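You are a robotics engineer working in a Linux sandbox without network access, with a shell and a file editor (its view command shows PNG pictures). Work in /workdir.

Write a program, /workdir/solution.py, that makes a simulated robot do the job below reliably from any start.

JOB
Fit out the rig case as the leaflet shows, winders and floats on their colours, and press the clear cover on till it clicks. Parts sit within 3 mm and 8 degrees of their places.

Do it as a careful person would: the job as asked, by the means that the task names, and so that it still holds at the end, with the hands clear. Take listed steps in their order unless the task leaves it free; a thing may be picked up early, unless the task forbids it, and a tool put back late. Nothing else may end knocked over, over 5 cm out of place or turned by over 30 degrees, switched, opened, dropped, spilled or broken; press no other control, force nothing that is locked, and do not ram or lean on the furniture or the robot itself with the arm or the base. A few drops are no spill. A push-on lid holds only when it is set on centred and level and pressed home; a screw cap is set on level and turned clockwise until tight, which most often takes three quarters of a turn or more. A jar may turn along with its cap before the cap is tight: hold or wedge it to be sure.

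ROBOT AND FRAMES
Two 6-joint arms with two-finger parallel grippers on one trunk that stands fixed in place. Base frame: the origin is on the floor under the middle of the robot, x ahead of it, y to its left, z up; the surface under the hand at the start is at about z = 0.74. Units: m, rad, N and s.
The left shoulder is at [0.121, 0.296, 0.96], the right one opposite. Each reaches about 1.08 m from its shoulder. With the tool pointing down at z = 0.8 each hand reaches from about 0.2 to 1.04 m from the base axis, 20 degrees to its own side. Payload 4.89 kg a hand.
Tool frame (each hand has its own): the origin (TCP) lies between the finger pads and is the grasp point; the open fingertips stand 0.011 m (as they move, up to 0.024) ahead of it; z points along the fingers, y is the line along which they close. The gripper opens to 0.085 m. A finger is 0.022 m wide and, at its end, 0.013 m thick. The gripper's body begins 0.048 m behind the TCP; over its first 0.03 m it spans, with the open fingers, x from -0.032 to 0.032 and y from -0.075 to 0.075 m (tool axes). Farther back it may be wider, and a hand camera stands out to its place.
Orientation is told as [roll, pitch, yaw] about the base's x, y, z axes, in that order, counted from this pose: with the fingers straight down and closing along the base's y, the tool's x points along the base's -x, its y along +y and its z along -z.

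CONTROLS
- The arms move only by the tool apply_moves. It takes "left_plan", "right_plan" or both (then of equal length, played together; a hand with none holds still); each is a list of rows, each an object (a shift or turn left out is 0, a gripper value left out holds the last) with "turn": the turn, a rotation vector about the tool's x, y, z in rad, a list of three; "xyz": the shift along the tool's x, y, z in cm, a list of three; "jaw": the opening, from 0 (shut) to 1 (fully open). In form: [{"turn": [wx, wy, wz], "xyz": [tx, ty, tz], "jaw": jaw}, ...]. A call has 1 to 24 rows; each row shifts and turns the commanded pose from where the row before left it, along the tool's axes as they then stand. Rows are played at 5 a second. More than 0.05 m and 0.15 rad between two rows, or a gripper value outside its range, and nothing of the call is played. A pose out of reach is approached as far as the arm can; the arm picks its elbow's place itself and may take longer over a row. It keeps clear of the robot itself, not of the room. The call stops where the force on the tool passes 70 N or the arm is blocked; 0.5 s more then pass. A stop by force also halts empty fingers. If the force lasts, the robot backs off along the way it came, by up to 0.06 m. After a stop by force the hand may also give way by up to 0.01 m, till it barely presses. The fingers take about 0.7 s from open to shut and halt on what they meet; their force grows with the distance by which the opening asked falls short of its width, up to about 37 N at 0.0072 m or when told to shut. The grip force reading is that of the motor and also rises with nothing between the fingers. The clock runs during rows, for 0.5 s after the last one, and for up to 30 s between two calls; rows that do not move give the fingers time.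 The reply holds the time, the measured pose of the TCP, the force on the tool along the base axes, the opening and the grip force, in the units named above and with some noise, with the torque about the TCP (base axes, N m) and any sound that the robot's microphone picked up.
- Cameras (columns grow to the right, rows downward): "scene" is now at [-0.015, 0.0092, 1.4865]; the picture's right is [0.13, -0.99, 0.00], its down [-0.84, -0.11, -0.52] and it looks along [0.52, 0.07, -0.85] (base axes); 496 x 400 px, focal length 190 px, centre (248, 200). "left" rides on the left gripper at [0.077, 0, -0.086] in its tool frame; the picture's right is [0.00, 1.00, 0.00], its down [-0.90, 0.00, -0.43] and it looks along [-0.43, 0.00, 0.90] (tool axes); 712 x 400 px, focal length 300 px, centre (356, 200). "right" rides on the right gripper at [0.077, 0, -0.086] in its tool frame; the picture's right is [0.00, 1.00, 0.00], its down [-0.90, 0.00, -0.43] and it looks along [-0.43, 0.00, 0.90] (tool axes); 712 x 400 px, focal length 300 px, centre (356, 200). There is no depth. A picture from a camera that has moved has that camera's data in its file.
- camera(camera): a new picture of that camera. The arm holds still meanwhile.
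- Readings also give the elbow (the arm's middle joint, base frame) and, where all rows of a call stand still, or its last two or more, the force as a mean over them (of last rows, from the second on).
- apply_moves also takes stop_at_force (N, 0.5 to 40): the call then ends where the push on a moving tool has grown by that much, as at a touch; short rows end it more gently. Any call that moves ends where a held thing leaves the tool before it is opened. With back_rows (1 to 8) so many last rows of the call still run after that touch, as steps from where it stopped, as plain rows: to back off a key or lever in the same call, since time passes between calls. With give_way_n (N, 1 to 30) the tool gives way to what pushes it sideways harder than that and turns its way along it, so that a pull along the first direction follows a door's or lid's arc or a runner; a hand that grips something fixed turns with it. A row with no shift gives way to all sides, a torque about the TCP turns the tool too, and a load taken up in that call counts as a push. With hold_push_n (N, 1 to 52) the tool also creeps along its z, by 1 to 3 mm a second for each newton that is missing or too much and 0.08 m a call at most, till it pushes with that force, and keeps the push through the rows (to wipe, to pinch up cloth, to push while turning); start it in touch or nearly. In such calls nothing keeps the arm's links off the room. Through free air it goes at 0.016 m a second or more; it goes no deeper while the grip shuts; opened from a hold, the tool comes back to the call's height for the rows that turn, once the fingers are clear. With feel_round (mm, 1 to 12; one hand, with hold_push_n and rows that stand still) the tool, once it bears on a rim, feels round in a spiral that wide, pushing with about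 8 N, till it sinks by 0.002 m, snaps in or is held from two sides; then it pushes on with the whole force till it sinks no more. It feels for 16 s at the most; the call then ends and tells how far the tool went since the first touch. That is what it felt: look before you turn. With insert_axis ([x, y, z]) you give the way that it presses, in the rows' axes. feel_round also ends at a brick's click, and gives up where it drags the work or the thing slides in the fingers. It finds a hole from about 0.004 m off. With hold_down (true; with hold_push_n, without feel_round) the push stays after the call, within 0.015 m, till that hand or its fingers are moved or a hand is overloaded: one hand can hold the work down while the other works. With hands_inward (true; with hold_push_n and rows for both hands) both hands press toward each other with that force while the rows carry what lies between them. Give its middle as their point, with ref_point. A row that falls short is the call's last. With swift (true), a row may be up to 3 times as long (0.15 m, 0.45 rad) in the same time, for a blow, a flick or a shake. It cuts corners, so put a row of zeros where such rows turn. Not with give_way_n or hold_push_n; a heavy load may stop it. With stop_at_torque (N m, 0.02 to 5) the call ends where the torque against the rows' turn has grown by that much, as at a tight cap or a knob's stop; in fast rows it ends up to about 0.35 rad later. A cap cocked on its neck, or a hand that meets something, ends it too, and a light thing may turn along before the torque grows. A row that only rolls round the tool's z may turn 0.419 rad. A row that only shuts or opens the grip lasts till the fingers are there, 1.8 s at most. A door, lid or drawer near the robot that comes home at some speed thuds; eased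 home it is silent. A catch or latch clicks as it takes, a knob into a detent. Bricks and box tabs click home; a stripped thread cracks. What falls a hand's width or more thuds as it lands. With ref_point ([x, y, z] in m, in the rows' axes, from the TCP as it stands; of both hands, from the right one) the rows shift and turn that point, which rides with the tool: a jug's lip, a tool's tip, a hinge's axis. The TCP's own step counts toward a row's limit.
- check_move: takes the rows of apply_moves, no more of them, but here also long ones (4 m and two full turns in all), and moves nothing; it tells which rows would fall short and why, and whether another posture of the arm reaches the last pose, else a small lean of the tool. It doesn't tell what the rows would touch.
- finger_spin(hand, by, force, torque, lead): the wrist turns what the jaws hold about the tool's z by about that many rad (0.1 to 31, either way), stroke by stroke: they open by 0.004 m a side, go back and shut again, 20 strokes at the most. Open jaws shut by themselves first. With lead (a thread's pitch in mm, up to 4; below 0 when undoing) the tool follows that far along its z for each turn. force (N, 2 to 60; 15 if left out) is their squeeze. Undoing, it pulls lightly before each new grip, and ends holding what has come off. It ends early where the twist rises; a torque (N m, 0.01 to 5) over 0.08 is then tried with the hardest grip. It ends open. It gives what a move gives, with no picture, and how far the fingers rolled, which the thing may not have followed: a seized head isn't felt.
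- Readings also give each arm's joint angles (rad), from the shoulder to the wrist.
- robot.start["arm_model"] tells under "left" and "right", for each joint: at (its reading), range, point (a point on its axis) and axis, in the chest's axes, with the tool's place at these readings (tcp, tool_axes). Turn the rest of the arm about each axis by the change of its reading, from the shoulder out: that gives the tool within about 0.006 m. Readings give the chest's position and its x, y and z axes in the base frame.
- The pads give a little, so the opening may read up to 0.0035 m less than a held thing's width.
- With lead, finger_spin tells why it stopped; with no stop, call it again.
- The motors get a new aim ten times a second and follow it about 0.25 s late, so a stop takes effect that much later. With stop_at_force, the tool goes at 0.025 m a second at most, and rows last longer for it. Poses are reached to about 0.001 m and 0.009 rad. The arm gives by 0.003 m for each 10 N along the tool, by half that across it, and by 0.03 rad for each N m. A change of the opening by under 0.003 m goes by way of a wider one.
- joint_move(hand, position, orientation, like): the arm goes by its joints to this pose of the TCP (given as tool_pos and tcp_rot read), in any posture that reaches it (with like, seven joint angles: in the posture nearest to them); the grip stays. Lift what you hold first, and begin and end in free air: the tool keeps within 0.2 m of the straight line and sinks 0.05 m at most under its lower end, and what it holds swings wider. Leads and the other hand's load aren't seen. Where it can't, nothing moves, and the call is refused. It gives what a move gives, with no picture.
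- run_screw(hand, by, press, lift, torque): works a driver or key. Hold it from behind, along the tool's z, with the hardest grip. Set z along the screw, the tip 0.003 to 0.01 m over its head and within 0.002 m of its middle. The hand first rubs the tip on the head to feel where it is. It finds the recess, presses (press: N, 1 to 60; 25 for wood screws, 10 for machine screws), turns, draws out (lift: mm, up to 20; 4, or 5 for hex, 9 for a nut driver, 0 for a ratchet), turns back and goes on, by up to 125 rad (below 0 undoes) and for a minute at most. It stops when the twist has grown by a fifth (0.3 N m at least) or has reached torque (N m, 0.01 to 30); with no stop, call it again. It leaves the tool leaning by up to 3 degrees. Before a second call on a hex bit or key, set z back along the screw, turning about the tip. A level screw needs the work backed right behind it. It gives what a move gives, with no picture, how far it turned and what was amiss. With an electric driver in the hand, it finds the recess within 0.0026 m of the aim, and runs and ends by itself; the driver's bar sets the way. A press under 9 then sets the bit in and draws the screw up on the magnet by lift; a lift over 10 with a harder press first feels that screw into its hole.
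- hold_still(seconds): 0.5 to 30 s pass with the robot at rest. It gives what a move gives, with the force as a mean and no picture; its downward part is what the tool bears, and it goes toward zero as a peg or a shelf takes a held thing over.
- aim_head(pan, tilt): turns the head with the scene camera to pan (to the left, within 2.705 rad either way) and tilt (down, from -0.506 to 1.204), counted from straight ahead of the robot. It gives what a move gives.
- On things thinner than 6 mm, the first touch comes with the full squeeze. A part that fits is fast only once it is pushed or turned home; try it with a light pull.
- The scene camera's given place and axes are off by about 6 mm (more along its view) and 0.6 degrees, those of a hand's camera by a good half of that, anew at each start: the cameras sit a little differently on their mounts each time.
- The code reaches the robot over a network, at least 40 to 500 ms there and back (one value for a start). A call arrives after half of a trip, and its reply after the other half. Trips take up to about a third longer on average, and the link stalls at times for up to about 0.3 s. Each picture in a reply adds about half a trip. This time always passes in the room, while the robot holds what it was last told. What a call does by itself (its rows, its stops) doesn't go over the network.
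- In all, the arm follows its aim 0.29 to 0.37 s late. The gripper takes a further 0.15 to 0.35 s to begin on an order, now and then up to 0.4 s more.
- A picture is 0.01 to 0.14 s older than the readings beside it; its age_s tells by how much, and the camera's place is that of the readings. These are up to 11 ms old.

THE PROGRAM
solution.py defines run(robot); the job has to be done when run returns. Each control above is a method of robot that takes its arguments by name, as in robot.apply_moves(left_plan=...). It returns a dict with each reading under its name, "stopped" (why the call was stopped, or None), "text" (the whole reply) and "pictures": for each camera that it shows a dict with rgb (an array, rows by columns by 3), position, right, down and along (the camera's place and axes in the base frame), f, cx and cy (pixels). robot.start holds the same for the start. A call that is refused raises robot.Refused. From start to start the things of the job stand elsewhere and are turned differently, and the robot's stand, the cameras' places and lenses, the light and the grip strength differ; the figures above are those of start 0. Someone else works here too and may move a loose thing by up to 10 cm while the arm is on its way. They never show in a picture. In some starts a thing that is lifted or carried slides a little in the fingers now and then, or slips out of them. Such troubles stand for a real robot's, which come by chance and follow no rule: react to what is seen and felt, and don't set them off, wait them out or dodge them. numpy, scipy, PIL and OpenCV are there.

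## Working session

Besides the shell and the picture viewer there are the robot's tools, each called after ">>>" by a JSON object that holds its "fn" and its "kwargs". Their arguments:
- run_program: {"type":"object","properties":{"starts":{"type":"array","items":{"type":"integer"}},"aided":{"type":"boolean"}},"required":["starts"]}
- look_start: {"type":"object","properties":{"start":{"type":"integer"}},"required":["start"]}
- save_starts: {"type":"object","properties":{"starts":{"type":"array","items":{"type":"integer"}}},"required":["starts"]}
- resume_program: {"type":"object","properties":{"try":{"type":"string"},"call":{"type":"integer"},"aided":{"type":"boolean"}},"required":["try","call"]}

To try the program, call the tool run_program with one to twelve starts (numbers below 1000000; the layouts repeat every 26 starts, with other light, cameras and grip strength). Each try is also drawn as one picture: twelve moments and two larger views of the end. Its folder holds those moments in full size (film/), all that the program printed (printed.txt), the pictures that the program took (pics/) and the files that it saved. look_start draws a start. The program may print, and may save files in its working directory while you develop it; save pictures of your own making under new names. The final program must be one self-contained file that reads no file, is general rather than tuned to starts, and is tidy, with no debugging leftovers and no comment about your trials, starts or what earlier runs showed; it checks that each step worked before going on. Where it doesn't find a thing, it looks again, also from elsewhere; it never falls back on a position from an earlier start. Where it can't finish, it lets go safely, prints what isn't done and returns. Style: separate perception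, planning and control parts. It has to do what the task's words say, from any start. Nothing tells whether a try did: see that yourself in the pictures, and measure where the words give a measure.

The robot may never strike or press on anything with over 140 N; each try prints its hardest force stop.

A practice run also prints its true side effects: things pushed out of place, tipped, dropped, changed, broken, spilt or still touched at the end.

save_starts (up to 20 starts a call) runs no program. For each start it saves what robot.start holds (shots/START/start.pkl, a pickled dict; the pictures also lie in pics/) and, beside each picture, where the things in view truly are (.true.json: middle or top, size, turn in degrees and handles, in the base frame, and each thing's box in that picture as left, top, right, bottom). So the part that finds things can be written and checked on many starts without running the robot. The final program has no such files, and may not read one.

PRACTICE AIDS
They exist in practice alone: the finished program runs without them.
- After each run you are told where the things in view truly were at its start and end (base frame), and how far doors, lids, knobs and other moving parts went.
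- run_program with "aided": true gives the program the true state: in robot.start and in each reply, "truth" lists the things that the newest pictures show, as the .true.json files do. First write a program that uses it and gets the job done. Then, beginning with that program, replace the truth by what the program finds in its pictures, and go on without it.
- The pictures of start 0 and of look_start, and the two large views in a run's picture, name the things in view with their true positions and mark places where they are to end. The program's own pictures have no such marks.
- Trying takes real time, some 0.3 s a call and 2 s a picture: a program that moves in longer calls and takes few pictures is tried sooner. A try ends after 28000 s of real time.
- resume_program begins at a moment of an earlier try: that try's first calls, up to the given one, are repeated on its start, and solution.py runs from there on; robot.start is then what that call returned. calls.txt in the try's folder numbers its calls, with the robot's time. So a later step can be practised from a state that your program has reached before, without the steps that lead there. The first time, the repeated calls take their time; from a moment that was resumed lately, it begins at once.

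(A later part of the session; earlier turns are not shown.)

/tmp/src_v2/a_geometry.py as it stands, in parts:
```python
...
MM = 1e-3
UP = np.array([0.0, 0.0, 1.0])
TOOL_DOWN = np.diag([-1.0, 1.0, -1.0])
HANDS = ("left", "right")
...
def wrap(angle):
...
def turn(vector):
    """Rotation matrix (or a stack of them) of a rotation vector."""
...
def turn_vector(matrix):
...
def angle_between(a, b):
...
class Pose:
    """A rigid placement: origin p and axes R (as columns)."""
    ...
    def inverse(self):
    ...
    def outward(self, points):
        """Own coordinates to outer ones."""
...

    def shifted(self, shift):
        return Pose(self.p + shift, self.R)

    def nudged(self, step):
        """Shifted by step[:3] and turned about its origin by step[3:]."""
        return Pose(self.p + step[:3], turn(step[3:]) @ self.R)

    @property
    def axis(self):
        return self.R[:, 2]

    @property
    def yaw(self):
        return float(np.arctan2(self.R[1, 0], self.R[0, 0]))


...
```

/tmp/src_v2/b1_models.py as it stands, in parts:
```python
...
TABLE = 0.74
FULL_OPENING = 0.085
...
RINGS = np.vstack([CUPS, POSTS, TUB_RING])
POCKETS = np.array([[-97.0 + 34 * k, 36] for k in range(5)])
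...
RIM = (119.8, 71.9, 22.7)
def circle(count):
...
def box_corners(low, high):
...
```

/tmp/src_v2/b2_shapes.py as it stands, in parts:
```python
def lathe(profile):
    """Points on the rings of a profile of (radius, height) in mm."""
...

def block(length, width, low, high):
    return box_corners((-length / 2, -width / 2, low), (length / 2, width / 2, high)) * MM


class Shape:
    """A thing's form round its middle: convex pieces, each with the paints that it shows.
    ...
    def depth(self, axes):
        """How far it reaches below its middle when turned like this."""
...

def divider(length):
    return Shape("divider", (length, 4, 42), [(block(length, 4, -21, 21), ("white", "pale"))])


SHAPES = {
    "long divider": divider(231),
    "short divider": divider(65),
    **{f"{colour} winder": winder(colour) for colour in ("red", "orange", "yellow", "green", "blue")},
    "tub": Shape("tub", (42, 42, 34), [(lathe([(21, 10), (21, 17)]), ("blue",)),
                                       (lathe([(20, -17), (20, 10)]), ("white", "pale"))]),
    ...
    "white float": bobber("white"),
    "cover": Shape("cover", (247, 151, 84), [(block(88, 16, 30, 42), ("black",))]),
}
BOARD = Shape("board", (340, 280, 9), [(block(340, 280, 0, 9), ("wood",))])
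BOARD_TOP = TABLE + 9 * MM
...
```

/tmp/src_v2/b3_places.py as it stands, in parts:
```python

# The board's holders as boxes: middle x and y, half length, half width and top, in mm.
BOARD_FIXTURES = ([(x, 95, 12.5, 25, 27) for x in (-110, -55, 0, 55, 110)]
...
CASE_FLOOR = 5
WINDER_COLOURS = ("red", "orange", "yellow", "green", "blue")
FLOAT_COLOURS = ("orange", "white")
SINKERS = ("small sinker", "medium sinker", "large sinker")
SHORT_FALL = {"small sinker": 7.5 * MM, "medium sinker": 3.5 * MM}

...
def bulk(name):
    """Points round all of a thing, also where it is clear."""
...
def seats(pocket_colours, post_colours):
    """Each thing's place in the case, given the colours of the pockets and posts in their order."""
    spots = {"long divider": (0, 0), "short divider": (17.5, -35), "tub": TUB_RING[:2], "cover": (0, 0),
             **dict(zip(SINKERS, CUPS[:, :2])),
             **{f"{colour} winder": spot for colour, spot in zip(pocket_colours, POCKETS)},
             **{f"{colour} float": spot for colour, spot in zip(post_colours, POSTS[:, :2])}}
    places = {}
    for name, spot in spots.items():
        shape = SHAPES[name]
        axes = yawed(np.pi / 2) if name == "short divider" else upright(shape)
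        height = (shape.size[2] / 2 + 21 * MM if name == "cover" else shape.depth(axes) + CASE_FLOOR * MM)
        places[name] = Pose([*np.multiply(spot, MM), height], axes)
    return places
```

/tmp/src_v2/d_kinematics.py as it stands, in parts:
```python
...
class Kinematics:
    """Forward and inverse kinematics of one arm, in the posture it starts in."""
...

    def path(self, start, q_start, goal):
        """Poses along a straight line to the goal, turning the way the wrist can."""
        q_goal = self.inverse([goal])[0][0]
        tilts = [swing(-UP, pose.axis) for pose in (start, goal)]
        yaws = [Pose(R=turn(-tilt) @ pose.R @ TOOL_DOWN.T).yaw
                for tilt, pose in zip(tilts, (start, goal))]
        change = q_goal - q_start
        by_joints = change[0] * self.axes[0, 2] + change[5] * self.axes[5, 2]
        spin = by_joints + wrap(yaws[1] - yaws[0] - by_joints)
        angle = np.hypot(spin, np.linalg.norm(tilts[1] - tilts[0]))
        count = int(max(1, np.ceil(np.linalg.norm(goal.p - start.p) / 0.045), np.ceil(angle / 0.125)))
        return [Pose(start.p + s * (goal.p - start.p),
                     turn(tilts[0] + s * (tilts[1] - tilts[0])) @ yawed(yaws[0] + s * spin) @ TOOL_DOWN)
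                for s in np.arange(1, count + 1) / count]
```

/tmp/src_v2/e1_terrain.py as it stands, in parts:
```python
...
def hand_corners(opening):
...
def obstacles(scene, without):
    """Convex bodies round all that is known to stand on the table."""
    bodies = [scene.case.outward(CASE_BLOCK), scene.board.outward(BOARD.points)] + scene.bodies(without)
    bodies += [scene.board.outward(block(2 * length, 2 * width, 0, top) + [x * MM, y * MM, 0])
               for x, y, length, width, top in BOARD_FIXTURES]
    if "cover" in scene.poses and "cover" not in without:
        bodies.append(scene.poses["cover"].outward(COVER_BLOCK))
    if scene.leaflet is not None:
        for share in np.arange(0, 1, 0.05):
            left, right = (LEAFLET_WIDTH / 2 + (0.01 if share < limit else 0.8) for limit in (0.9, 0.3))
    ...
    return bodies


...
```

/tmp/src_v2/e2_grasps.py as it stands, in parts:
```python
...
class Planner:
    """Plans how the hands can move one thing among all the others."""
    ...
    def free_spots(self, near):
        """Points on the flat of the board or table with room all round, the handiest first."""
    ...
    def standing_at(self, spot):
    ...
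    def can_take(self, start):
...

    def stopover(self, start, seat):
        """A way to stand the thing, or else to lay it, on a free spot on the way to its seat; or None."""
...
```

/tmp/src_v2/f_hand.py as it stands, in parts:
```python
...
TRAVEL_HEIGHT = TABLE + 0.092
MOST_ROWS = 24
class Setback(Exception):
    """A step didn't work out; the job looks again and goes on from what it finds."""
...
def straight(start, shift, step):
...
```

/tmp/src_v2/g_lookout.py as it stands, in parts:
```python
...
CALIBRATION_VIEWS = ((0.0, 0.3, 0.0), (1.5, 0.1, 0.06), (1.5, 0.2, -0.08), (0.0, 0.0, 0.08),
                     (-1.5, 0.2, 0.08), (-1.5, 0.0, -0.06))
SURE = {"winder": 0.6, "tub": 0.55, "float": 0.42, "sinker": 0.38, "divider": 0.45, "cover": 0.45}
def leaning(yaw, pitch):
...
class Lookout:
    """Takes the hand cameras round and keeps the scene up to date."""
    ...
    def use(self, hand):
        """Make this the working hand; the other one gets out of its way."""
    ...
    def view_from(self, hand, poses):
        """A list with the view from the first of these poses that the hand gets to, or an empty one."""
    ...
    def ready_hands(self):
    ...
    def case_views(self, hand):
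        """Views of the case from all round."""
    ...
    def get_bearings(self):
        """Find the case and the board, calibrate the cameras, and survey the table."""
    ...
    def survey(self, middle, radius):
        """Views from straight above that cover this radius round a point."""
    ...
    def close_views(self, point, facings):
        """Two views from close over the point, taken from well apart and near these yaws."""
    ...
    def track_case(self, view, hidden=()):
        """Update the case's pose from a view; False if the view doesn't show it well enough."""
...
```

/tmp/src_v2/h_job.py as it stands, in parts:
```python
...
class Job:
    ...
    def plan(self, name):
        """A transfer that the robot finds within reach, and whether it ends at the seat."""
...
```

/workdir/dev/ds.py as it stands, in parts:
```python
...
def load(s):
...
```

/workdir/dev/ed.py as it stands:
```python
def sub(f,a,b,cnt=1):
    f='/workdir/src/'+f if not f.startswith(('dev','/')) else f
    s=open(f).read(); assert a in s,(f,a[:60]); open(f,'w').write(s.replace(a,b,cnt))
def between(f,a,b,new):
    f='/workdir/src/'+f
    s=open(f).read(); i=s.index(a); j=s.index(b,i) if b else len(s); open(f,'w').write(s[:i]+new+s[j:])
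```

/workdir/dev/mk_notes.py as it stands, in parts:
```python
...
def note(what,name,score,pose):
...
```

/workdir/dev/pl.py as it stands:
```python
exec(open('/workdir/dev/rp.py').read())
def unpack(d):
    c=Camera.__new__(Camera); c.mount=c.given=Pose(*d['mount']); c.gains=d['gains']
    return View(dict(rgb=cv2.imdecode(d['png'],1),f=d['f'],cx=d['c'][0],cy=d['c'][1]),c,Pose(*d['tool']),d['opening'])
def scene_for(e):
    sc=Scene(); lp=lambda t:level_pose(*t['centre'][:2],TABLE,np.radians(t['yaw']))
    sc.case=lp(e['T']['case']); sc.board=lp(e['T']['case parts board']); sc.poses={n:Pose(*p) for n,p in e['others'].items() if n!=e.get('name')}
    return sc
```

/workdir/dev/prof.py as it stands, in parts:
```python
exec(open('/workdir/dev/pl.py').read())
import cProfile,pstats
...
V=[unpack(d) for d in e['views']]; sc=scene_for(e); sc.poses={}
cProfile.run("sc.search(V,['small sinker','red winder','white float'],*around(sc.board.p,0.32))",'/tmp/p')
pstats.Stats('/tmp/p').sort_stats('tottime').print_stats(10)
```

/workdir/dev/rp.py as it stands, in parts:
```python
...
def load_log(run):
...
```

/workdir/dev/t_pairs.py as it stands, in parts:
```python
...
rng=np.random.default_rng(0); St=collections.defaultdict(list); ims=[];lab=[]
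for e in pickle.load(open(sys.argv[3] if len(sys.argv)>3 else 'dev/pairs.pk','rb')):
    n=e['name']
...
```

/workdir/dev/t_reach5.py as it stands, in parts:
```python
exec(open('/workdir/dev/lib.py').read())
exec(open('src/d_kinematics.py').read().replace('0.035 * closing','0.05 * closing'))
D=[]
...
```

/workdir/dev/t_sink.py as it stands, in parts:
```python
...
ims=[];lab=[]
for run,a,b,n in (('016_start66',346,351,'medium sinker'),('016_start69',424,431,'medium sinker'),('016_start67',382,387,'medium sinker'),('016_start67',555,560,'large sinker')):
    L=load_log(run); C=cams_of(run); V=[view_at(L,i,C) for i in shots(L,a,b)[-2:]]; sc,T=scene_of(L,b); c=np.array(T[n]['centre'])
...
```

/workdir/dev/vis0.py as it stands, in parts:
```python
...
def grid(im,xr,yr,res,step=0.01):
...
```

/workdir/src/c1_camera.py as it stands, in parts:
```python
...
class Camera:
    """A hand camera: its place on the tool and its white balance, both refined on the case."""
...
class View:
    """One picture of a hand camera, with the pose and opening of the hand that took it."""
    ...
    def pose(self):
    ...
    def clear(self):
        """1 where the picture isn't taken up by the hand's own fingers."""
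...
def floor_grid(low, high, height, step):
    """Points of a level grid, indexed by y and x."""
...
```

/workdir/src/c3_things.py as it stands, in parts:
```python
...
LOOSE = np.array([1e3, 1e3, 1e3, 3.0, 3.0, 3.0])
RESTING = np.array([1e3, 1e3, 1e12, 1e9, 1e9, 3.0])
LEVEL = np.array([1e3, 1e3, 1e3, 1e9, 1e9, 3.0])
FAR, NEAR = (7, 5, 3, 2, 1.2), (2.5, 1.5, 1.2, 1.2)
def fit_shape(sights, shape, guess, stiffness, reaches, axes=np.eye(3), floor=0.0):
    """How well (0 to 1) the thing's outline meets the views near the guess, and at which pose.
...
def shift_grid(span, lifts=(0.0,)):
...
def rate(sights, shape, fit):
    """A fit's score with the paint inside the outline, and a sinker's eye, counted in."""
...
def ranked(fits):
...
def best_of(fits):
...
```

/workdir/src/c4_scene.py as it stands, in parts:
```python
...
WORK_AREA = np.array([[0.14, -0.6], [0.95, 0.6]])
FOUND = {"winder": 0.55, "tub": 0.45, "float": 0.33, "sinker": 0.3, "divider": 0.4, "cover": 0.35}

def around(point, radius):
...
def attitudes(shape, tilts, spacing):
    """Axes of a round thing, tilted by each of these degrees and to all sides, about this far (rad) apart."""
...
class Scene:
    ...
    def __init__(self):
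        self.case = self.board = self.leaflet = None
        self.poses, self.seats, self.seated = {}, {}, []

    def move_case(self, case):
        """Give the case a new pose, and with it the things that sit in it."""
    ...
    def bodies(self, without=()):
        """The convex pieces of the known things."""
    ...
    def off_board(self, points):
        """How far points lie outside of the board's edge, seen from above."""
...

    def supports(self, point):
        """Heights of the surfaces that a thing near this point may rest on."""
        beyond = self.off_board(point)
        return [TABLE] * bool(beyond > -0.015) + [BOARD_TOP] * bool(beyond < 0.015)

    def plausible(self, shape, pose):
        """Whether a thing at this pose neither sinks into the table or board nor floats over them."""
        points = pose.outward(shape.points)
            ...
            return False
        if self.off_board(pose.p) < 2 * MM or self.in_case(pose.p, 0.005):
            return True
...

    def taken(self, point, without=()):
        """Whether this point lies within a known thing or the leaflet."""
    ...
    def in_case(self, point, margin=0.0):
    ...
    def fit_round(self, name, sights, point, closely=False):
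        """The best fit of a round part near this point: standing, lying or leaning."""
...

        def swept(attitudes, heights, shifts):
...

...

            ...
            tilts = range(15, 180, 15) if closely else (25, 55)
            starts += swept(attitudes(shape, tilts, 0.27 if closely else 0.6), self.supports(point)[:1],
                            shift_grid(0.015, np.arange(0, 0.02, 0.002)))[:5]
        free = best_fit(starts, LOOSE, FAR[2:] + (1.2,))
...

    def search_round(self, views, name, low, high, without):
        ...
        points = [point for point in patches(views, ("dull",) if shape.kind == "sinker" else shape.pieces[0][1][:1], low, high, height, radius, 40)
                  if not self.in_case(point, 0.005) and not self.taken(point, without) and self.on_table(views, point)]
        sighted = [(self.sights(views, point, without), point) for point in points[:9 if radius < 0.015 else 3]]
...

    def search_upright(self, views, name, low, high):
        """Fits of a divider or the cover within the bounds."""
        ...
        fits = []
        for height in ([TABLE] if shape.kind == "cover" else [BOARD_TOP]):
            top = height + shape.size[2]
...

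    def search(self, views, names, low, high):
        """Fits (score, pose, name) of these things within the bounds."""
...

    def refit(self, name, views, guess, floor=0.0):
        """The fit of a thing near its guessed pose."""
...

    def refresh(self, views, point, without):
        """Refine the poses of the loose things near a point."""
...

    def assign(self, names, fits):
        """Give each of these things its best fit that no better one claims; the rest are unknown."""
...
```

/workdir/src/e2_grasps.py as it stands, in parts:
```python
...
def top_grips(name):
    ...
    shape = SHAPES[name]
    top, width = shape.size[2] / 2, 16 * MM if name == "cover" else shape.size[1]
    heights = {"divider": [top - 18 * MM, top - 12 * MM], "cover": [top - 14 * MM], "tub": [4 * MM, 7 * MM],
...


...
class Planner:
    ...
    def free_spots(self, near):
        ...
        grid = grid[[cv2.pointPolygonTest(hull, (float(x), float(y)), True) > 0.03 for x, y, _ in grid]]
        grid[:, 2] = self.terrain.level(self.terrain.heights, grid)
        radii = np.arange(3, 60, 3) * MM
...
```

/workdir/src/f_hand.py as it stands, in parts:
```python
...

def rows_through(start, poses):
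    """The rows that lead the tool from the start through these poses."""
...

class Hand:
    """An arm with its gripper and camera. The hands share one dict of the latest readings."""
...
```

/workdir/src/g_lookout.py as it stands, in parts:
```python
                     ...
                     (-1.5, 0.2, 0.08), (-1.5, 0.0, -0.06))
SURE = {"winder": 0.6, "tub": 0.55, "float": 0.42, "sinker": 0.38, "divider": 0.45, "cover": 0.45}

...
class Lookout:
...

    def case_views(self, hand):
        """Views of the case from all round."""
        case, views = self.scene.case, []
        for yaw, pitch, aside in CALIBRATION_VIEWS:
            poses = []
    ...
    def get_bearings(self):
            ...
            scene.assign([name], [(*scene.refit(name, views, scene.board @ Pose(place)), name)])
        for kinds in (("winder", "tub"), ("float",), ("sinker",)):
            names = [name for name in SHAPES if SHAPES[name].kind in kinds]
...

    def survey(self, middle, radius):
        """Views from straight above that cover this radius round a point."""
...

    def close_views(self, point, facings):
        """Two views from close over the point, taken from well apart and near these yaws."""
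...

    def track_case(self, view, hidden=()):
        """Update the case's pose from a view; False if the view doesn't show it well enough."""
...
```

View /workdir/v/a.png

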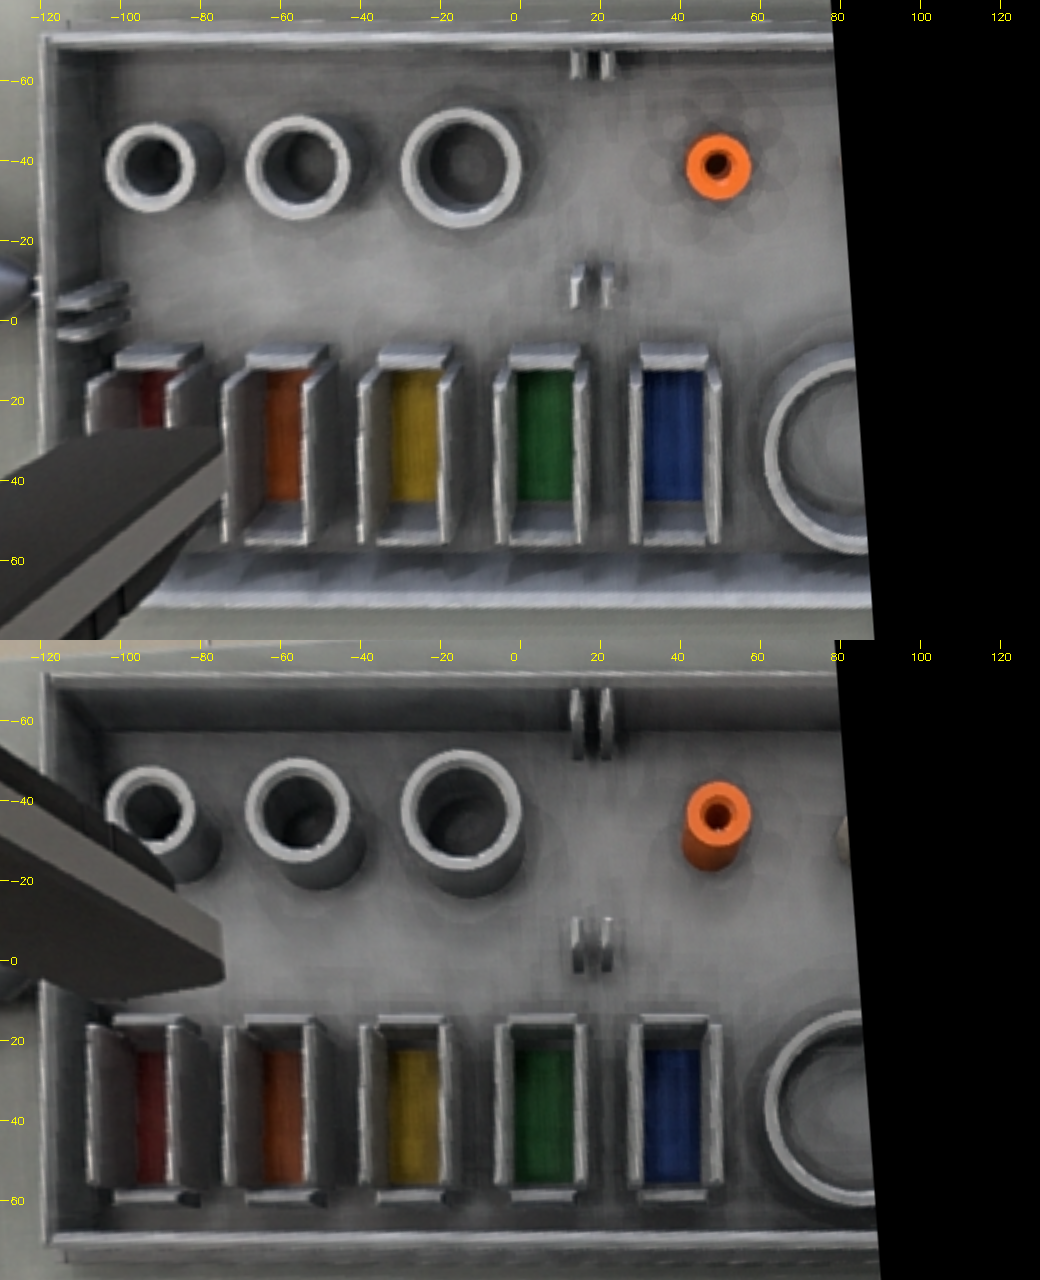

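```bash
cd /workdir; python3 - <<'E'
exec(open('/workdir/dev/ed.py').read())
# shapes
sub('b2_shapes.py','''def divider(length):''','''def cover():
    bar = np.vstack([block(88.5, 12, 30.5, 40.5), block(85.5, 15, 30.5, 40.5), block(85.5, 12, 29, 42)])
    posts = [block(10, 13, 16, 29, x) for x in (-38.5, 38.5)]
    return Shape("cover", (247, 151, 84), [(piece, ("black",)) for piece in (bar, *posts)])


def divider(length):''')
sub('b2_shapes.py','''Shape("cover", (247, 151, 84), [(block(88, 16, 30, 42), ("black",))]),''','cover(),')
sub('b2_shapes.py','''def block(length, width, low, high):
    return box_corners((-length / 2, -width / 2, low), (length / 2, width / 2, high)) * MM''','''def block(length, width, low, high, x=0.0, y=0.0):
    return box_corners((x - length / 2, y - width / 2, low), (x + length / 2, y + width / 2, high)) * MM''')
between('b3_places.py',"# The board's holders","WINDER_COLOURS",'''BOARD_BODIES = ([BOARD.points, block(70, 14, 0, 26, -70, -105)]
                + [block(25, 50, 0, 27, x, 95) for x in (-110, -55, 0, 55, 110)]
                + [block(17, 17, 0, 27, x, -38) for x in (-64, 128)]
                + [block(side, side, 0, 19, x, -38) for x, side in ((-128, 26), (0, 22), (64, 30))]
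                + [block(16, 14, 0, 26, x, 20) for x in (-110, 110)])
CASE_FLOOR = 5
CASE_BLOCK = block(247, 151, 0, 23)
CASE_BODIES = ([block(247, 151, 0, CASE_FLOOR)]
               + [block(6.5, 151, 0, 23, x=x) for x in (-120.2, 120.2)]
               + [block(247, 6.5, 0, 23, y=y) for y in (-72.2, 72.2)]
               + [block(8, 11, 0, 23, x=x) for x in (-113, 113)]
               + [block(11, 8, 0, 23, 18, y) for y in (-65, -7)]
               + [block(*size, x, y) for x, y in POCKETS for size in ((23, 40, 0, 23), (17, 54, 0, 17))]
               + [lathe([(radius, 0), (radius, top)]) + [x * MM, y * MM, 0] for x, y, top, radius in RINGS])
COVER_BLOCK = block(247, 151, -42, 20)
COVER_LEDGE = 12
''')
sub('b3_places.py','(17.5, -35)','(18, -35.5)')
sub('b3_places.py','''(shape.size[2] / 2 + 21 * MM if name == "cover" else shape.depth(axes) + CASE_FLOOR * MM)''','''shape.size[2] / 2 + COVER_LEDGE * MM if name == "cover" else shape.depth(axes) + CASE_FLOOR * MM''')
sub('b3_places.py','''SHORT_FALL =''','''
# How far each kind goes down into its holder, and how far short of the bottom the fingers must leave it.
SEAT_DEPTH = {"divider": 17.7 * MM, "winder": 17.4 * MM, "tub": 12.5 * MM, "sinker": 16.5 * MM,
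              "float": 14.5 * MM, "cover": 10.7 * MM}
SHORT_FALL =''')
between('e1_terrain.py','    bodies = [scene.case.outward(CASE_BLOCK)','    if "cover" in','''    bodies = [*map(scene.case.outward, CASE_BODIES), *map(scene.board.outward, BOARD_BODIES), *scene.bodies(without)]
''')
sub('e2_grasps.py','16 * MM if name == "cover"','15.7 * MM if name == "cover"')
sub('e2_grasps.py','''        grid[:, 2] = self.terrain''','''        grid = grid[[not scene.in_case(point) for point in grid]]
        grid[:, 2] = self.terrain''')
sub('d_kinematics.py','def path(self, start, q_start, goal):','def path(self, start, q_start, goal, step):')
sub('d_kinematics.py','start.p) / 0.045)','start.p) / step)')

between('f_hand.py','class Hand:',None,'''class Aim:
    """The pose that the robot is told to hold. The arm misses it a little, so it is estimated (Kalman)."""

    def __init__(self, tool):
        self.pose, self.spread = tool, np.diag([1 * MM] * 3 + [0.003] * 3) ** 2

    def move(self, pose):
        """Rows are relative, so an error in the turn carries over into the place."""
        carry = np.eye(6)
        carry[:3, 3:] = np.cross(pose.p - self.pose.p, np.eye(3))
        self.pose = pose
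        self.spread = carry @ self.spread @ carry.T + np.diag([0.05 * MM] * 3 + [1e-4] * 3) ** 2

    def halt(self, tool):
        """A touch ended a descent where the tool now is."""
        self.move(Pose([*self.pose.p[:2], tool.p[2]], self.pose.R))
        self.spread[2, 2] += MM ** 2

    def observe(self, tool, scatter):
        miss = self.pose.step_to(tool)
        if np.linalg.norm(miss[:3]) > 6 * MM or np.linalg.norm(miss[3:]) > 0.03:
            self.spread = self.spread + np.diag([5 * MM] * 3 + [0.02] * 3) ** 2
        gain = self.spread @ np.linalg.inv(self.spread + np.diag([scatter] * 3 + [0.0025] * 3) ** 2)
        self.pose = self.pose.nudged(gain @ miss)
        self.spread = self.spread - gain @ self.spread


class Hand:
    """An arm with its gripper and camera. The hands share one dict of the latest readings."""

    def __init__(self, robot, name, readings):
        self.robot, self.name, self.readings = robot, name, readings
        chest = Pose(readings["chest position"], np.array(readings["chest axes"]).T)
        self.arm = Kinematics(readings["arm_model"][name], chest)
        self.camera = Camera(readings["pictures"][name], self.tool)
        self.side = 1 if name == "left" else -1
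        self.aim = Aim(self.tool)
        self.load, self.load_width = np.zeros((0, 3)), 0.0
        self.sounds = []
        self.parked = False

    def read(self, what):
        return np.array(self.readings[f"{self.name}_{what}"])

    @property
    def tool(self):
        return Pose(self.read("tool_pos"), Rotation.from_euler("xyz", self.read("tcp_rot")).as_matrix() @ TOOL_DOWN)

    @property
    def opening(self):
        return float(self.read("gripper_width"))

    @property
    def holding(self):
        return self.opening > 0.6 * self.load_width > 0

    def look(self):
        return View(self.robot.camera(camera=self.name)["pictures"][self.name], self.camera, self.tool, self.opening)

    def play(self, rows, **options):
        """Play the rows; returns why the robot stopped short, if it did."""
        self.parked = False
        for first in range(0, len(rows), MOST_ROWS):
            reply = self.robot.apply_moves(**{f"{self.name}_plan": rows[first:first + MOST_ROWS]}, **options)
            self.readings.update(reply)
            self.sounds.append(str(reply.get("heard")))
            if reply["stopped"]:
                return reply["stopped"]
        return None

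    def move(self, poses, rest, **options):
        """Lead the tool through the poses; False if a touch that was asked for ended that."""
        start = self.aim.pose
        stopped = self.play(rows_through(start, poses) + [{}] * rest, **options)
        if not stopped:
            self.aim.move(poses[-1])
            self.aim.observe(self.tool, 0.6 * MM + 0.025 * np.linalg.norm(poses[-1].p - ([start] + poses)[-2].p))
        elif "as much as was asked" in stopped:
            self.aim.halt(self.tool)
        else:
            self.aim = Aim(self.tool)
            raise Slip() if "left the tool" in stopped else Setback(f"the {self.name} hand was stopped on its way")
        if self.load_width and not self.holding:
            raise Slip()
        return not stopped

    def shift(self, step):
        """Make a short move through free air: a shift and a turn."""
        count = int(max(np.linalg.norm(step[:3]) / 0.008, np.linalg.norm(step[3:]) / 0.05)) + 1
        self.move([self.aim.pose.nudged(step * (k + 1) / count) for k in range(count)], 1)

    def line_up(self, goal, tolerance=0.4 * MM):
        """Bring the tool exactly over the goal, going by its readings."""
        for _ in range(3):
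            miss = self.tool.step_to(goal) * [1, 1, 0, 1, 1, 1]
            if np.linalg.norm(miss[:3]) < tolerance and abs(miss[5]) < 8 * tolerance and np.linalg.norm(miss[3:]) < 0.015:
                return
            self.shift(miss)

    def lower(self, height, force, step):
        """Go straight down to this height, ever slower; False if a touch ended that."""
        poses, drop = [self.aim.pose], self.aim.pose.p[2] - height
        while drop > 0.1 * MM:
            row = min(drop, np.clip((drop - 0.015) / 4, step, 5 * MM))
            poses.append(poses[-1].shifted(-row * UP))
            drop -= row
        return len(poses) == 1 or self.move(poses[1:], 0, stop_at_force=force)

    def descend(self, goal, force, step):
        """Go over the goal and down to it; False if a touch ended that."""
        miss = self.aim.pose.step_to(goal) * [1, 1, 0, 1, 1, 1]
        if np.linalg.norm(miss[:3]) > 0.5 * MM or np.linalg.norm(miss[3:]) > 0.005:
            self.shift(miss)
        return self.lower(goal.p[2], force, step)

    def lift(self, height):
        self.shift(np.r_[height * UP, 0, 0, 0])

    def set_opening(self, opening):
        self.play([{"jaw": float(np.clip(opening / FULL_OPENING, 0, 1))}, {}])

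    def let_go(self, opening):
        self.load, self.load_width = np.zeros((0, 3)), 0.0
        self.set_opening(opening)
        self.rise()

    def raised(self, pose):
        """The pose, lifted if need be till hand and load pass over everything."""
        lowest = pose.outward(np.vstack([hand_corners(0.02), self.load]))[:, 2].min()
        return pose.shifted(max(0.0, TRAVEL_HEIGHT - lowest) * UP)

    def rise(self):
        shift = self.raised(self.aim.pose).p - self.aim.pose.p
        if shift[2] > 3 * MM:
            self.move(straight(self.aim.pose, shift, 0.012), 0)

    def route(self, waypoints):
        """Poses at travel height from where the hand is over each of the waypoints; gently with a load."""
        poses, joints = [self.raised(self.aim.pose)], self.read("joint angles")[self.arm.live]
        for waypoint in map(self.raised, waypoints):
            poses += map(self.raised, self.arm.path(poses[-1], joints, waypoint, 0.028 if self.load_width else 0.045))
            joints = self.arm.inverse([waypoint])[0][0]
        return poses

    def in_reach(self, poses):
        """Whether the robot itself finds these poses within reach, in this order."""
        picked = np.unique(np.linspace(0, len(poses) - 1, MOST_ROWS).round().astype(int))
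        rows = rows_through(self.aim.pose, [poses[k] for k in picked])
        try:
            return "every row is in reach" in self.robot.check_move(**{f"{self.name}_plan": rows})["text"]
        except self.robot.Refused:
            return False

    def way_to(self, goal):
        """A checked route to over the goal, straight or else bent away from the robot; or None."""
        if self.arm.inverse([self.raised(goal)])[1][0] < 0.03:
            return None
        middle = (self.tool.p + goal.p) / 2
        detour = Pose([max(middle[0], 0.42), middle[1], max(middle[2], 0.9)], TOOL_DOWN)
        for waypoints in ([goal], [detour, goal]):
            poses = self.route(waypoints)
            if self.in_reach(poses + [goal.shifted([-2 * MM, 0, -3 * MM])]):
                return poses[1:]
        return None

    def travel(self, goal):
        """Go up and across to over the goal; False, with no move made, if there is no way."""
        self.rise()
        poses = self.way_to(goal)
        if poses is not None:
            self.move(poses, 2)
        return poses is not None

    def park(self):
        if not self.parked:
            self.parked = self.travel(Pose([0.4, 0.38 * self.side, 1.4], TOOL_DOWN))
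''')
sub('f_hand.py','''def rows_through''','''class Slip(Setback):
    def __str__(self):
        return "it slipped out of the fingers"


def rows_through''')
sub('a_geometry.py','''    @property
    def axis(self):''','''    def step_to(self, other):
        """The step that nudges this pose onto the other."""
        return np.r_[other.p - self.p, turn_vector(other.R @ self.R.T)]

    @property
    def axis(self):''')
E
grep -n "heard" runs/016_start69/log.txt | cut -c1-200 | head -5; python3 - <<'E'
exec(open('/workdir/dev/rp.py').read())
for run in ('016_start69','016_start67','016_start53','016_start66'):
    L=load_log(run); print([(i,r['heard']) for i,(m,k,r) in enumerate(L) if r.get('heard')], set(tuple(r) for m,k,r in L if m=='camera'))
E
```

```text
214:heard: snap
[(590, 'snap')] {('stopped', 'text', 'taken', 'truth', 'pictures')}
[(625, 'thud'), (764, 'snap')] {('stopped', 'text', 'taken', 'truth', 'pictures')}
[] {('stopped', 'text', 'taken', 'truth', 'pictures')}
[] {('stopped', 'text', 'taken', 'truth', 'pictures')}
```

```bash
cd /workdir; python3 - <<'E'
exec(open('/workdir/dev/ed.py').read())
sub('c4_scene.py','FOUND = {"winder": 0.55, "tub": 0.45, "float": 0.33, "sinker": 0.3, "divider": 0.4, "cover": 0.35}','FOUND = {"winder": 0.55, "tub": 0.53, "float": 0.41, "sinker": 0.43, "divider": 0.4, "cover": 0.35}')
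between('c4_scene.py','    def supports','    def plausible','''    def supports(self, point):
        """Heights of the surfaces that a thing near this point may rest on."""
        beyond = self.off_board(point)
        return ([TABLE] * (beyond > -0.015 and not self.in_case(point, -0.015))
                + [TABLE + CASE_FLOOR * MM] * self.in_case(point, 0.015) + [BOARD_TOP] * bool(beyond < 0.015))

''')
sub('c4_scene.py','[TABLE] * (beyond > -0.015 and not self.in_case(point, -0.015))','[TABLE] * bool(beyond > -0.015 and not self.in_case(point, -0.015))')
sub('c4_scene.py','''        if self.off_board(pose.p) < 2 * MM or self.in_case(pose.p, 0.005):''','''        if self.off_board(pose.p) < 2 * MM or self.in_case(pose.p, 0.012):''')
sub('c4_scene.py','''            starts += swept(attitudes(shape, tilts, 0.27 if closely else 0.6), self.supports(point)[:1],
                            shift_grid(0.015, np.arange(0, 0.02, 0.002)))[:5]''','''            lifts = np.arange(0, 0.05 if self.in_case(point, 0.012) else 0.02, 0.002)
            starts += swept(attitudes(shape, tilts, 0.27 if closely else 0.6), self.supports(point)[:1],
                            shift_grid(0.015, lifts))[:5]''')
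between('c4_scene.py','    def refit','    def refresh','''    def sights_of(self, name, views, pose):
        return self.sights(views, pose.outward(SHAPES[name].pieces[0][0].mean(0)), [name])

    def refit(self, name, views, guess, reaches=FAR[1:], stiffness=None, floor=0.0):
        """The fit of a thing near its guessed pose."""
        shape, sights = SHAPES[name], self.sights_of(name, views, guess)
        if stiffness is None:
            stiffness = LOOSE if shape.kind in ("winder", "tub", "cover") else RESTING if shape.round else LEVEL
        fit = fit_shape(sights, shape, guess, stiffness, reaches, floor=floor)
        return rate(sights, shape, fit) if shape.round and sights else fit

    def fit_closely(self, name, views, guess):
        """The best fit of a thing that close views show near this pose."""
        sights = self.sights_of(name, views, guess)
        if not sights:
            return 0.0, None
        fits = [self.refit(name, views, guess)]
        if SHAPES[name].round:
            fits.append(self.fit_round(name, sights, guess.p, closely=True))
        else:
            fits += self.search_upright(views, name, *around(guess.p, 0.03))
        return best_of(fit for fit in fits if fit[1] is not None and not self.taken(fit[1].p, [name]))

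    def seat(self, name):
        return self.case @ self.seats[name]

    def at_seat(self, name, pose):
        """Whether a thing at this pose sits in its place."""
        seat, shape = self.seat(name), SHAPES[name]
        offset, lean = pose.p - seat.p, angle_between(pose.axis, seat.axis)
        if shape.kind in ("winder", "divider"):
            lean = min(lean, np.pi - lean)
        return bool(np.hypot(*offset[:2]) < 2.8 * MM and abs(offset[2]) < 3.5 * MM and lean < np.radians(8))

    def shows_seated(self, name, views):
        """Whether the views show the thing in its place."""
        score, pose = self.refit(name, views, self.seat(name), NEAR, RESTING, floor=TABLE + RIM[2] * MM)
        note("seated?", name, score, pose)  #DBG
        return score > SEEN[SHAPES[name].kind] and self.at_seat(name, pose)

''')
sub('c4_scene.py','GOOD = ','SEEN = {"winder": 0.4, "tub": 0.35, "float": 0.3, "sinker": 0.2, "divider": 0.3, "cover": 0.4}\nGOOD = ')
sub('c4_scene.py','''        for height in ([TABLE] if shape.kind == "cover" else [BOARD_TOP]):''','''        for height in ([TABLE, TABLE + 0.02] if shape.kind == "cover" else [BOARD_TOP]):''')
sub('c4_scene.py','''if not self.in_case(point, 0.005) and not self.taken''','''if not self.in_case(point, -0.003) and not self.taken''')
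sub('c4_scene.py','''    def search_upright''','''    def search_case(self, views, name):
        """Fits of a round part that has fallen into the case."""
        points = self.case.outward(floor_grid((-0.096, -0.048), (0.1, 0.05), 0.022, 0.048).reshape(-1, 3))
        sighted = [(self.sights(views, point, [name]), point) for point in points]
        fits = [self.fit_round(name, sights, point, closely=True) for sights, point in sighted if sights]
        return [(score, pose, name) for score, pose in fits if pose is not None and not self.taken(pose.p, [name])]

    def search_upright''')

sub('g_lookout.py','SURE = {"winder": 0.6, "tub": 0.55, "float": 0.42, "sinker": 0.38, "divider": 0.45, "cover": 0.45}','SURE = {"winder": 0.55, "tub": 0.55, "float": 0.44, "sinker": 0.42, "divider": 0.45, "cover": 0.45}')
sub('g_lookout.py','''    def case_views(self, hand):
        """Views of the case from all round."""
        case, views = self.scene.case, []
        for yaw, pitch, aside in CALIBRATION_VIEWS:''','''    def case_views(self, hand, stations=CALIBRATION_VIEWS):
        """Views of the case from all round."""
        case, views = self.scene.case, []
        for yaw, pitch, aside in stations:''')
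between('g_lookout.py','''        for kinds in (("winder", "tub")''','    def survey','''        self.find_loose(views, scene.board.p, 0.32)
        return True

    def find_loose(self, views, middle, radius):
        """Look anew for all round parts that were last seen within this radius, or not at all."""
        scene = self.scene
        for kinds in (("winder", "tub"), ("float",), ("sinker",)):
            names = [name for name in SHAPES if SHAPES[name].kind in kinds and name not in scene.seated
                     and (name not in scene.poses or np.abs(scene.poses[name].p - middle)[:2].max() < radius - 0.02)]
            scene.assign(names, scene.search(views, names, *around(middle, radius)))

''')
between('g_lookout.py','    def close_views','    def track_case','''    def close_views(self, point, facings, height):
        """Views from close over the point, taken from well apart and near these yaws."""
        for hand in self.ready_hands():
            views = []
            for facing in facings:
                yaws = sorted(np.arange(-np.pi, np.pi, np.pi / 8), key=lambda yaw: abs(wrap(yaw - facing)))
                poses = [Pose([point[0] + ahead, point[1], height], leaning(yaw, 0))
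                         for ahead in (0, 0.025, 0.05) for yaw in yaws]
                views += self.view_from(hand, [pose for pose in poses if all(
                    angle_between(pose.R[:, 0], view.tool.R[:, 0]) > 1.1 for view in views)])
            if len(views) == len(facings):
                return views
        return []

    def examine(self, name, guess):
        """Look closely for the thing near this pose; True if it is there."""
        scene, shape = self.scene, SHAPES[name]
        facing, apart = (0.0, 0.7) if shape.round else (wrap(2 * guess.yaw) / 2, 1.0)
        height = max(TABLE + 0.125, guess.outward(shape.points)[:, 2].max() + 0.075)
        views = self.close_views(guess.p, (facing - apart, facing + apart), height)
        if views and scene.in_case(guess.p, 0.05):
            self.track_case(views[-1])
        score, pose = scene.fit_closely(name, views, guess)
        note("examine", name, score, pose)  #DBG
        if score < SURE[shape.kind]:
            return False
        if name in SINKERS and name not in scene.felt:
            for other in set(SINKERS) - {name, *scene.seated, *scene.felt}:
                rival, place = scene.fit_round(other, scene.sights(views, pose.p, [name, other]), pose.p, closely=True)
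                note("rival", other, rival, place)  #DBG
                if rival > score + 0.07 and np.linalg.norm(place.p - pose.p) < 0.008:
                    scene.poses[other] = place
                    return False
        scene.poses[name] = pose
        scene.refresh(views, pose.p, name)
        return True

    def sightings(self, name, last):
        """Lists of fits of a missing thing, from ever farther round where it was last."""
        scene = self.scene

        def surveyed(middle, radius):
            return scene.search(self.survey(middle, radius), [name], *around(middle, radius))

        def in_case():
            views = self.case_views(self.ready_hands()[0], CALIBRATION_VIEWS[:5])
            return scene.search_case(views, name) if views and SHAPES[name].round and self.track_case(views[0]) else []

        near_case = last is not None and scene.in_case(last.p, 0.06)
        if last is not None:
            yield surveyed(last.p, 0.14) + (in_case() if near_case else [])
        yield surveyed(scene.board.p, 0.32)
        yield surveyed(scene.case.p, 0.32) + ([] if near_case else in_case())

    def locate(self, name):
        """Find the thing where it was last seen, else nearby, else anywhere; True if it is found."""
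        last = self.scene.poses.pop(name, None)
        if last is not None and self.examine(name, last):
            return True
        for fits in self.sightings(name, last):
            for score, pose, _ in ranked(fits)[:3]:
                note("sighted", name, score, pose)  #DBG
                if score > 0.8 * FOUND[SHAPES[name].kind] and self.examine(name, pose):
                    return True
        return False

''')
sub('c4_scene.py','self.poses, self.seats, self.seated = {}, {}, []','self.poses, self.seats, self.seated, self.felt = {}, {}, set(), set()')
open('src/h_job.py','w').write('''

# ---------------------------------------------------------------- control: carrying one thing

FEELING_ROUND = np.vstack([np.zeros((1, 3)), 1.2 * circle(4), 2.3 * circle(8)[[1, 5, 3, 7, 0, 4, 2, 6]]]) * MM


class Carry:
    """Carries out a planned transfer of one thing."""

    def __init__(self, lookout, name, transfer):
        self.lookout, self.scene, self.name, self.shape = lookout, lookout.scene, name, SHAPES[name]
        self.transfer, self.hand = transfer, lookout.hands[transfer.hand]
        self.held = transfer.grip.tool.inverse()

    def take(self):
        """Grip the thing and lift it."""
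        scene, hand, name, stance = self.scene, self.hand, self.name, self.transfer.take
        if not hand.travel(stance.tool):
            raise Setback("there is no way to it")
        score, pose = scene.refit(name, [hand.look()], scene.poses[name], NEAR)
        note("confirm", name, score, pose)  #DBG
        if score < 0.55 * SURE[self.shape.kind]:
            raise Setback("it isn't where it was")
        free = hand.descend(stance.tool.shifted(0.024 * UP), 4, 4 * MM)
        if free:
            hand.line_up(stance.tool, 0.8 * MM)
            free = hand.lower(stance.tool.p[2], 3, 2 * MM)
        if not free and hand.tool.p[2] > stance.tool.p[2] + 2 * MM:
            print("   touched", (hand.tool.p - stance.tool.p) * 1000)  #DBG
            raise Obstruction(hand.name, stance.tool)
        centred = self.held.p[1]
        self.held = hand.tool.inverse() @ stance.thing
        self.held.p[1] = centred
        hand.set_opening(0)
        print("   width", hand.opening, self.transfer.grip.width, hand.read("gripper_force"))  #DBG
        self.check_width()
        note("gripped", name, 0, hand.tool @ self.held)  #DBG
        hand.load, hand.load_width = self.held.outward(bulk(name)), self.transfer.grip.width
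        hand.rise()

    def check_width(self):
        """Make sure that the fingers have the right thing; the sinkers are told apart by their width."""
        scene, width = self.scene, self.hand.opening
        if self.name in SINKERS and self.transfer.grip.width == self.shape.size[0]:
            for other in set(SINKERS) - scene.seated:
                if abs(width - SHAPES[other].size[0]) < MM:
                    scene.felt.add(other)
                    scene.poses[other] = scene.poses.pop(self.name)
        if abs(width - self.transfer.grip.width) > 2 * MM:
            self.hand.let_go(self.transfer.take.opening)
            raise Setback("the grip had the wrong width")

    def leave(self, stance):
        self.scene.poses[self.name] = self.hand.tool @ self.held
        self.hand.let_go(stance.opening)

    def set_down(self):
        """Leave the thing on a free spot."""
        hand, stance = self.hand, self.transfer.leave
        goal = stance.thing @ self.held.inverse()
        if not hand.travel(goal):
            raise Setback("there is no way to the free spot")
        free = hand.descend(goal.shifted(-1.5 * MM * UP), 2, 0.8 * MM)
        print("   set down", free, (hand.tool.p - goal.p) * 1000)  #DBG
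        self.leave(stance)

    def put_back(self):
        """Leave the thing where it was taken, or else right below the hand."""
        hand, stance = self.hand, self.transfer.take
        goal = stance.thing @ self.held.inverse()
        if hand.travel(goal):
            self.thread(goal, 0.018, np.eye(3))
        else:
            hand.lower(TABLE, 3, 2 * MM)
        self.leave(stance)

    def thread(self, goal, depth, axes, beyond=3 * MM):
        """Lower the thing into a holder this deep; where it lands on the rim, feel round for the way in."""
        hand, stops, offsets = self.hand, [], list(FEELING_ROUND @ axes.T)
        while offsets and len(stops) < 18:
            target = goal.shifted(offsets[0])
            hand.line_up(target)
            free = hand.lower(goal.p[2] - beyond, 5, 1.2 * MM)
            miss = hand.tool.p - target.p
            print("   thread", free, offsets[0] * 1000, miss * 1000, hand.read("force"))  #DBG
            stops.append(miss[2])
            repeats = 5 if self.shape.kind == "divider" else 2
            slid = len(stops) >= repeats and np.ptp(stops[-repeats:]) < MM and miss[2] < depth - 3 * MM
            if free or slid or miss[2] < 2.8 * MM:
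                return True
            if np.hypot(*miss[:2]) < 0.7 * MM or len(stops) > 2:
                offsets.pop(0)
            hand.lift(2.5 * MM)
        return False

    def insert(self):
        """Bring the thing into its place in the case, and leave it there."""
        scene, hand, name, stance = self.scene, self.hand, self.name, self.transfer.leave
        place, fall = scene.case.inverse() @ stance.thing, SHORT_FALL.get(name, 0)
        depth = SEAT_DEPTH[self.shape.kind] - fall
        aside = [0, -3 * MM * (name == "short divider"), depth + 5 * MM]
        goal = lambda shift=0: scene.case @ place.shifted(shift) @ self.held.inverse()
        if not hand.travel(goal()):
            raise Setback("there is no way to the case")
        self.watch_case()
        if not hand.descend(goal(aside), 4, 3 * MM):
            hand.lift(3 * MM)
        self.watch_case()
        if not self.thread(goal(), depth, scene.case.R, 0 if fall else 3 * MM):
            raise Setback("it doesn't go into its place")
        if name == "cover":
            self.press_home(goal())
        self.leave(stance)

    def watch_case(self):
        """Keep up with the case, which is loose."""
        pose, before = self.hand.tool @ self.held, self.scene.case
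        note("held", self.name, 0, pose)  #DBG
        seen = self.lookout.track_case(self.hand.look(), [pose.outward(points) for points, _ in self.shape.pieces])
        if seen and np.linalg.norm(self.scene.case.p - before.p) > 0.015:
            raise Setback("the case has moved")

    def press_home(self, goal):
        hand = self.hand
        for force in (32, 40):
            hand.lower(goal.p[2] - 0.015, force, MM)
            print("   pressed", force, (hand.tool.p - goal.p) * 1000, hand.sounds[-3:])  #DBG
            if any("snap" in sound or "click" in sound for sound in hand.sounds[-4:]):
                return
        raise NoClick("it doesn't click")


# ---------------------------------------------------------------- control: the job

class Job:
    def __init__(self, robot):
        readings = dict(robot.start)
        self.hands = {name: Hand(robot, name, readings) for name in HANDS}
        self.lookout = Lookout(self.hands)
        self.scene = self.lookout.scene
        self.obstructed = []

    def planner(self, name, without=()):
        planner = Planner({hand.name: hand.arm for hand in self.lookout.ready_hands()}, self.scene, name, without)
        planner.refused += self.obstructed
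        return planner

    def checked(self, planner, plan):
        """The first transfer of this planning function that the robot itself finds within reach, or None."""
        for _ in range(14):
            transfer = plan()
            if transfer is None:
                break
            hand = self.lookout.use(self.hands[transfer.hand])
            hand.set_opening(transfer.take.opening)
            short = [stance.tool for stance in (transfer.take, transfer.leave) if hand.way_to(stance.tool) is None]
            print("   plan", transfer.hand, round(transfer.cost, 1), transfer.grip.cost, "refused", len(short))  #DBG
            if not short:
                return transfer
            planner.refused += [(hand.name, tool) for tool in short]
        return None

    def carry_out(self, name, transfer, ending):
        """Take the thing and end with this step. After a setback the hand is left empty and clear."""
        carry = Carry(self.lookout, name, transfer)
        hand = carry.hand
        try:
            try:
                carry.take()
                ending(carry)
            except Setback:
                if hand.holding:
                    carry.put_back()
                raise
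        finally:
            if hand.load_width:
                note("lost", name, 0, hand.tool)  #DBG
                self.scene.poses[name] = Pose([*hand.tool.p[:2], TABLE + 0.02], (hand.tool @ carry.held).R)
                hand.let_go(hand.opening + 0.008)

    def make_room(self, name):
        """Move a loose neighbour away that keeps the fingers from this thing; False if there is none."""
        scene, start = self.scene, self.scene.poses[name]
        gaps = {other: np.linalg.norm(pose.p - start.p) for other, pose in scene.poses.items()
                if other != name and other not in scene.seated and SHAPES[other].round}
        for other in sorted(gaps, key=gaps.get):
            if gaps[other] < 0.1 and self.planner(name, [other]).can_take(start) and self.lookout.locate(other):
                planner = self.planner(other)
                transfer = self.checked(planner, lambda: planner.stopover(scene.poses[other], scene.seat(other), start.p))
                if transfer is not None:
                    print("   moving aside", other)  #DBG
                    self.carry_out(other, transfer, Carry.set_down)
                    return True
        return False

    def advance(self, name):
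        """Bring a thing that has just been seen one step nearer to its place; False if there is no way."""
        scene, planner = self.scene, self.planner(name)
        start, seat = scene.poses[name], scene.seat(name).shifted(SHORT_FALL.get(name, 0) * UP)
        transfer = self.checked(planner, lambda: planner.transfer(start, [seat]))
        if transfer is not None:
            self.carry_out(name, transfer, Carry.insert)
            self.check_seats([name], [self.lookout.hand.look()])
            return True
        transfer = self.checked(planner, lambda: planner.stopover(start, seat)) if SHAPES[name].round else None
        if transfer is not None:
            self.carry_out(name, transfer, Carry.set_down)
            return True
        return self.make_room(name)

    def check_seats(self, names, views):
        """Count as seated those of these things that the views, or else a closer look, find in their places."""
        scene = self.scene
        self.lookout.track_case(views[-1])
        for name in names:
            scene.seated.add(name)
            scene.move_case(scene.case)
            if not scene.shows_seated(name, views) and self.lookout.locate(name) and not scene.at_seat(name, scene.poses[name]):
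                print(f"{name}: it isn't in its place")
                scene.seated.remove(name)
            scene.move_case(scene.case)

    def fit_part(self, name):
        """Go on with one thing till it sits in its place or nothing more can be done about it."""
        scene = self.scene
        self.obstructed = []
        for _ in range(9):
            try:
                if name in scene.seated:
                    return
                if not self.lookout.locate(name):
                    print(f"{name}: it can't be found")
                    return
                if name != "cover" and scene.at_seat(name, scene.poses[name]):
                    scene.seated.add(name)
                elif not self.advance(name):
                    print(f"{name}: the fingers can't get at it")
                    return
            except Setback as setback:
                print(f"{name}: {setback}")
                if isinstance(setback, NoClick):
                    return
                if isinstance(setback, Obstruction):
                    self.obstructed.append(setback.args)
                    point = setback.args[1].p
                    self.lookout.find_loose(self.lookout.survey(point, 0.14), point, 0.14)

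    def do(self):
        scene, parts = self.scene, [name for name in SHAPES if name != "cover"]
        if not self.lookout.get_bearings():
            return
        for name, pose in self.scene.poses.items(): note("survey", name, 0, pose)  #DBG
        for _ in range(3):
            for name in parts:
                self.fit_part(name)
            views = self.lookout.case_views(self.lookout.ready_hands()[0], CALIBRATION_VIEWS[::2])
            if views:
                self.check_seats([name for name in parts if name in scene.seated], views)
            if scene.seated.issuperset(parts):
                self.fit_part("cover")
            if "cover" in scene.seated:
                return


def run(robot):
    job = Job(robot)
    try:
        job.do()
        job.lookout.hand.park()
    except (Setback, robot.Refused) as trouble:
        print(f"Gave up: {trouble}")
    undone = [name for name in SHAPES if name not in job.scene.seated]
    print("Not in place: " + ", ".join(undone) if undone else "The rig case is fitted out and closed.")
''')
sub('f_hand.py','''def rows_through''','''class NoClick(Setback):
    pass


class Obstruction(Setback):
    """Raised with the hand's name and the pose that it didn't get down to."""

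    def __str__(self):
        return "the fingers touched something on the way down"


def rows_through''')
between('e2_grasps.py','    def stopover',None,'''    def stopover(self, start, seat, shunned=None):
        """A way to stand the thing, or else to lay it, on a free spot on the way to its seat; or None."""
        if not self.can_take(start):
            return None
        spots = [spot for spot in self.free_spots((start.p + seat.p) / 2)[:12]
                 if (shunned is None or np.linalg.norm(spot - shunned) > 0.1)
                 and self.transfer(self.standing_at(spot)[0], [seat])]
        for poses_at in (self.standing_at, self.lying_at):
            ways = filter(None, (self.transfer(start, poses_at(spot)) for spot in spots))
            found = [(way.cost + 0.5 * rank, way) for rank, way in enumerate(itertools.islice(ways, 3))]
            if found:
                return min(found, key=lambda pair: pair[0])[1]
        return None
''')
E
./build.sh; cat > dev/t_false.py <<'E'
exec(open('/workdir/dev/pl.py').read())
rng=np.random.default_rng(1); import collections; F=collections.defaultdict(list); M=[]
P=pickle.load(open('dev/pairs.pk','rb'))
for k,e in enumerate(P):
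    n=e['name']; 
    if 'sinker' in n:
        V=[unpack(d) for d in e['views']]; sc=scene_for(e); c=np.array(e['T'][n]['centre'])
        s=[sc.fit_round(m,sc.sights(V,c),c,True)[0] for m in SINKERS]; i=SINKERS.index(n); M.append(s[i]-max(s[:i]+s[i+1:]))
    elif k%3==0:
        V=[unpack(d) for d in e['views']]; sc=scene_for(e); sc.poses={m:Pose(*p) for m,p in e['others'].items()}; c=np.array(e['T'][n]['centre'])
        for m in ('small sinker','large sinker','white float','tub'):
            g=c+np.r_[rng.normal(0,0.04,2),0]
            if any(np.linalg.norm((g-e['T'][x]['centre'])[:2])<0.07 for x in e['T'] if x==m or 'sinker' in m and 'sinker' in x): continue
            F[m].append(sc.fit_closely(m,V,Pose(g))[0])
print('size margin',np.sort(M)[:12])
for m,a in F.items(): print(m,len(a),np.sort(a)[-6:])
E
python3 dev/t_false.py
```

```text
2087 solution.py
size margin [-0.07 -0.04 -0.01  0.02  0.02  0.03  0.05  0.05  0.05  0.07  0.07  0.08]
small sinker 58 [0.31 0.31 0.36 0.4  0.42 0.42]
white float 53 [0.16 0.16 0.19 0.23 0.25 0.29]
tub 54 [0.14 0.14 0.14 0.14 0.19 0.31]
large sinker 55 [0.25 0.28 0.28 0.28 0.28 0.39]
```

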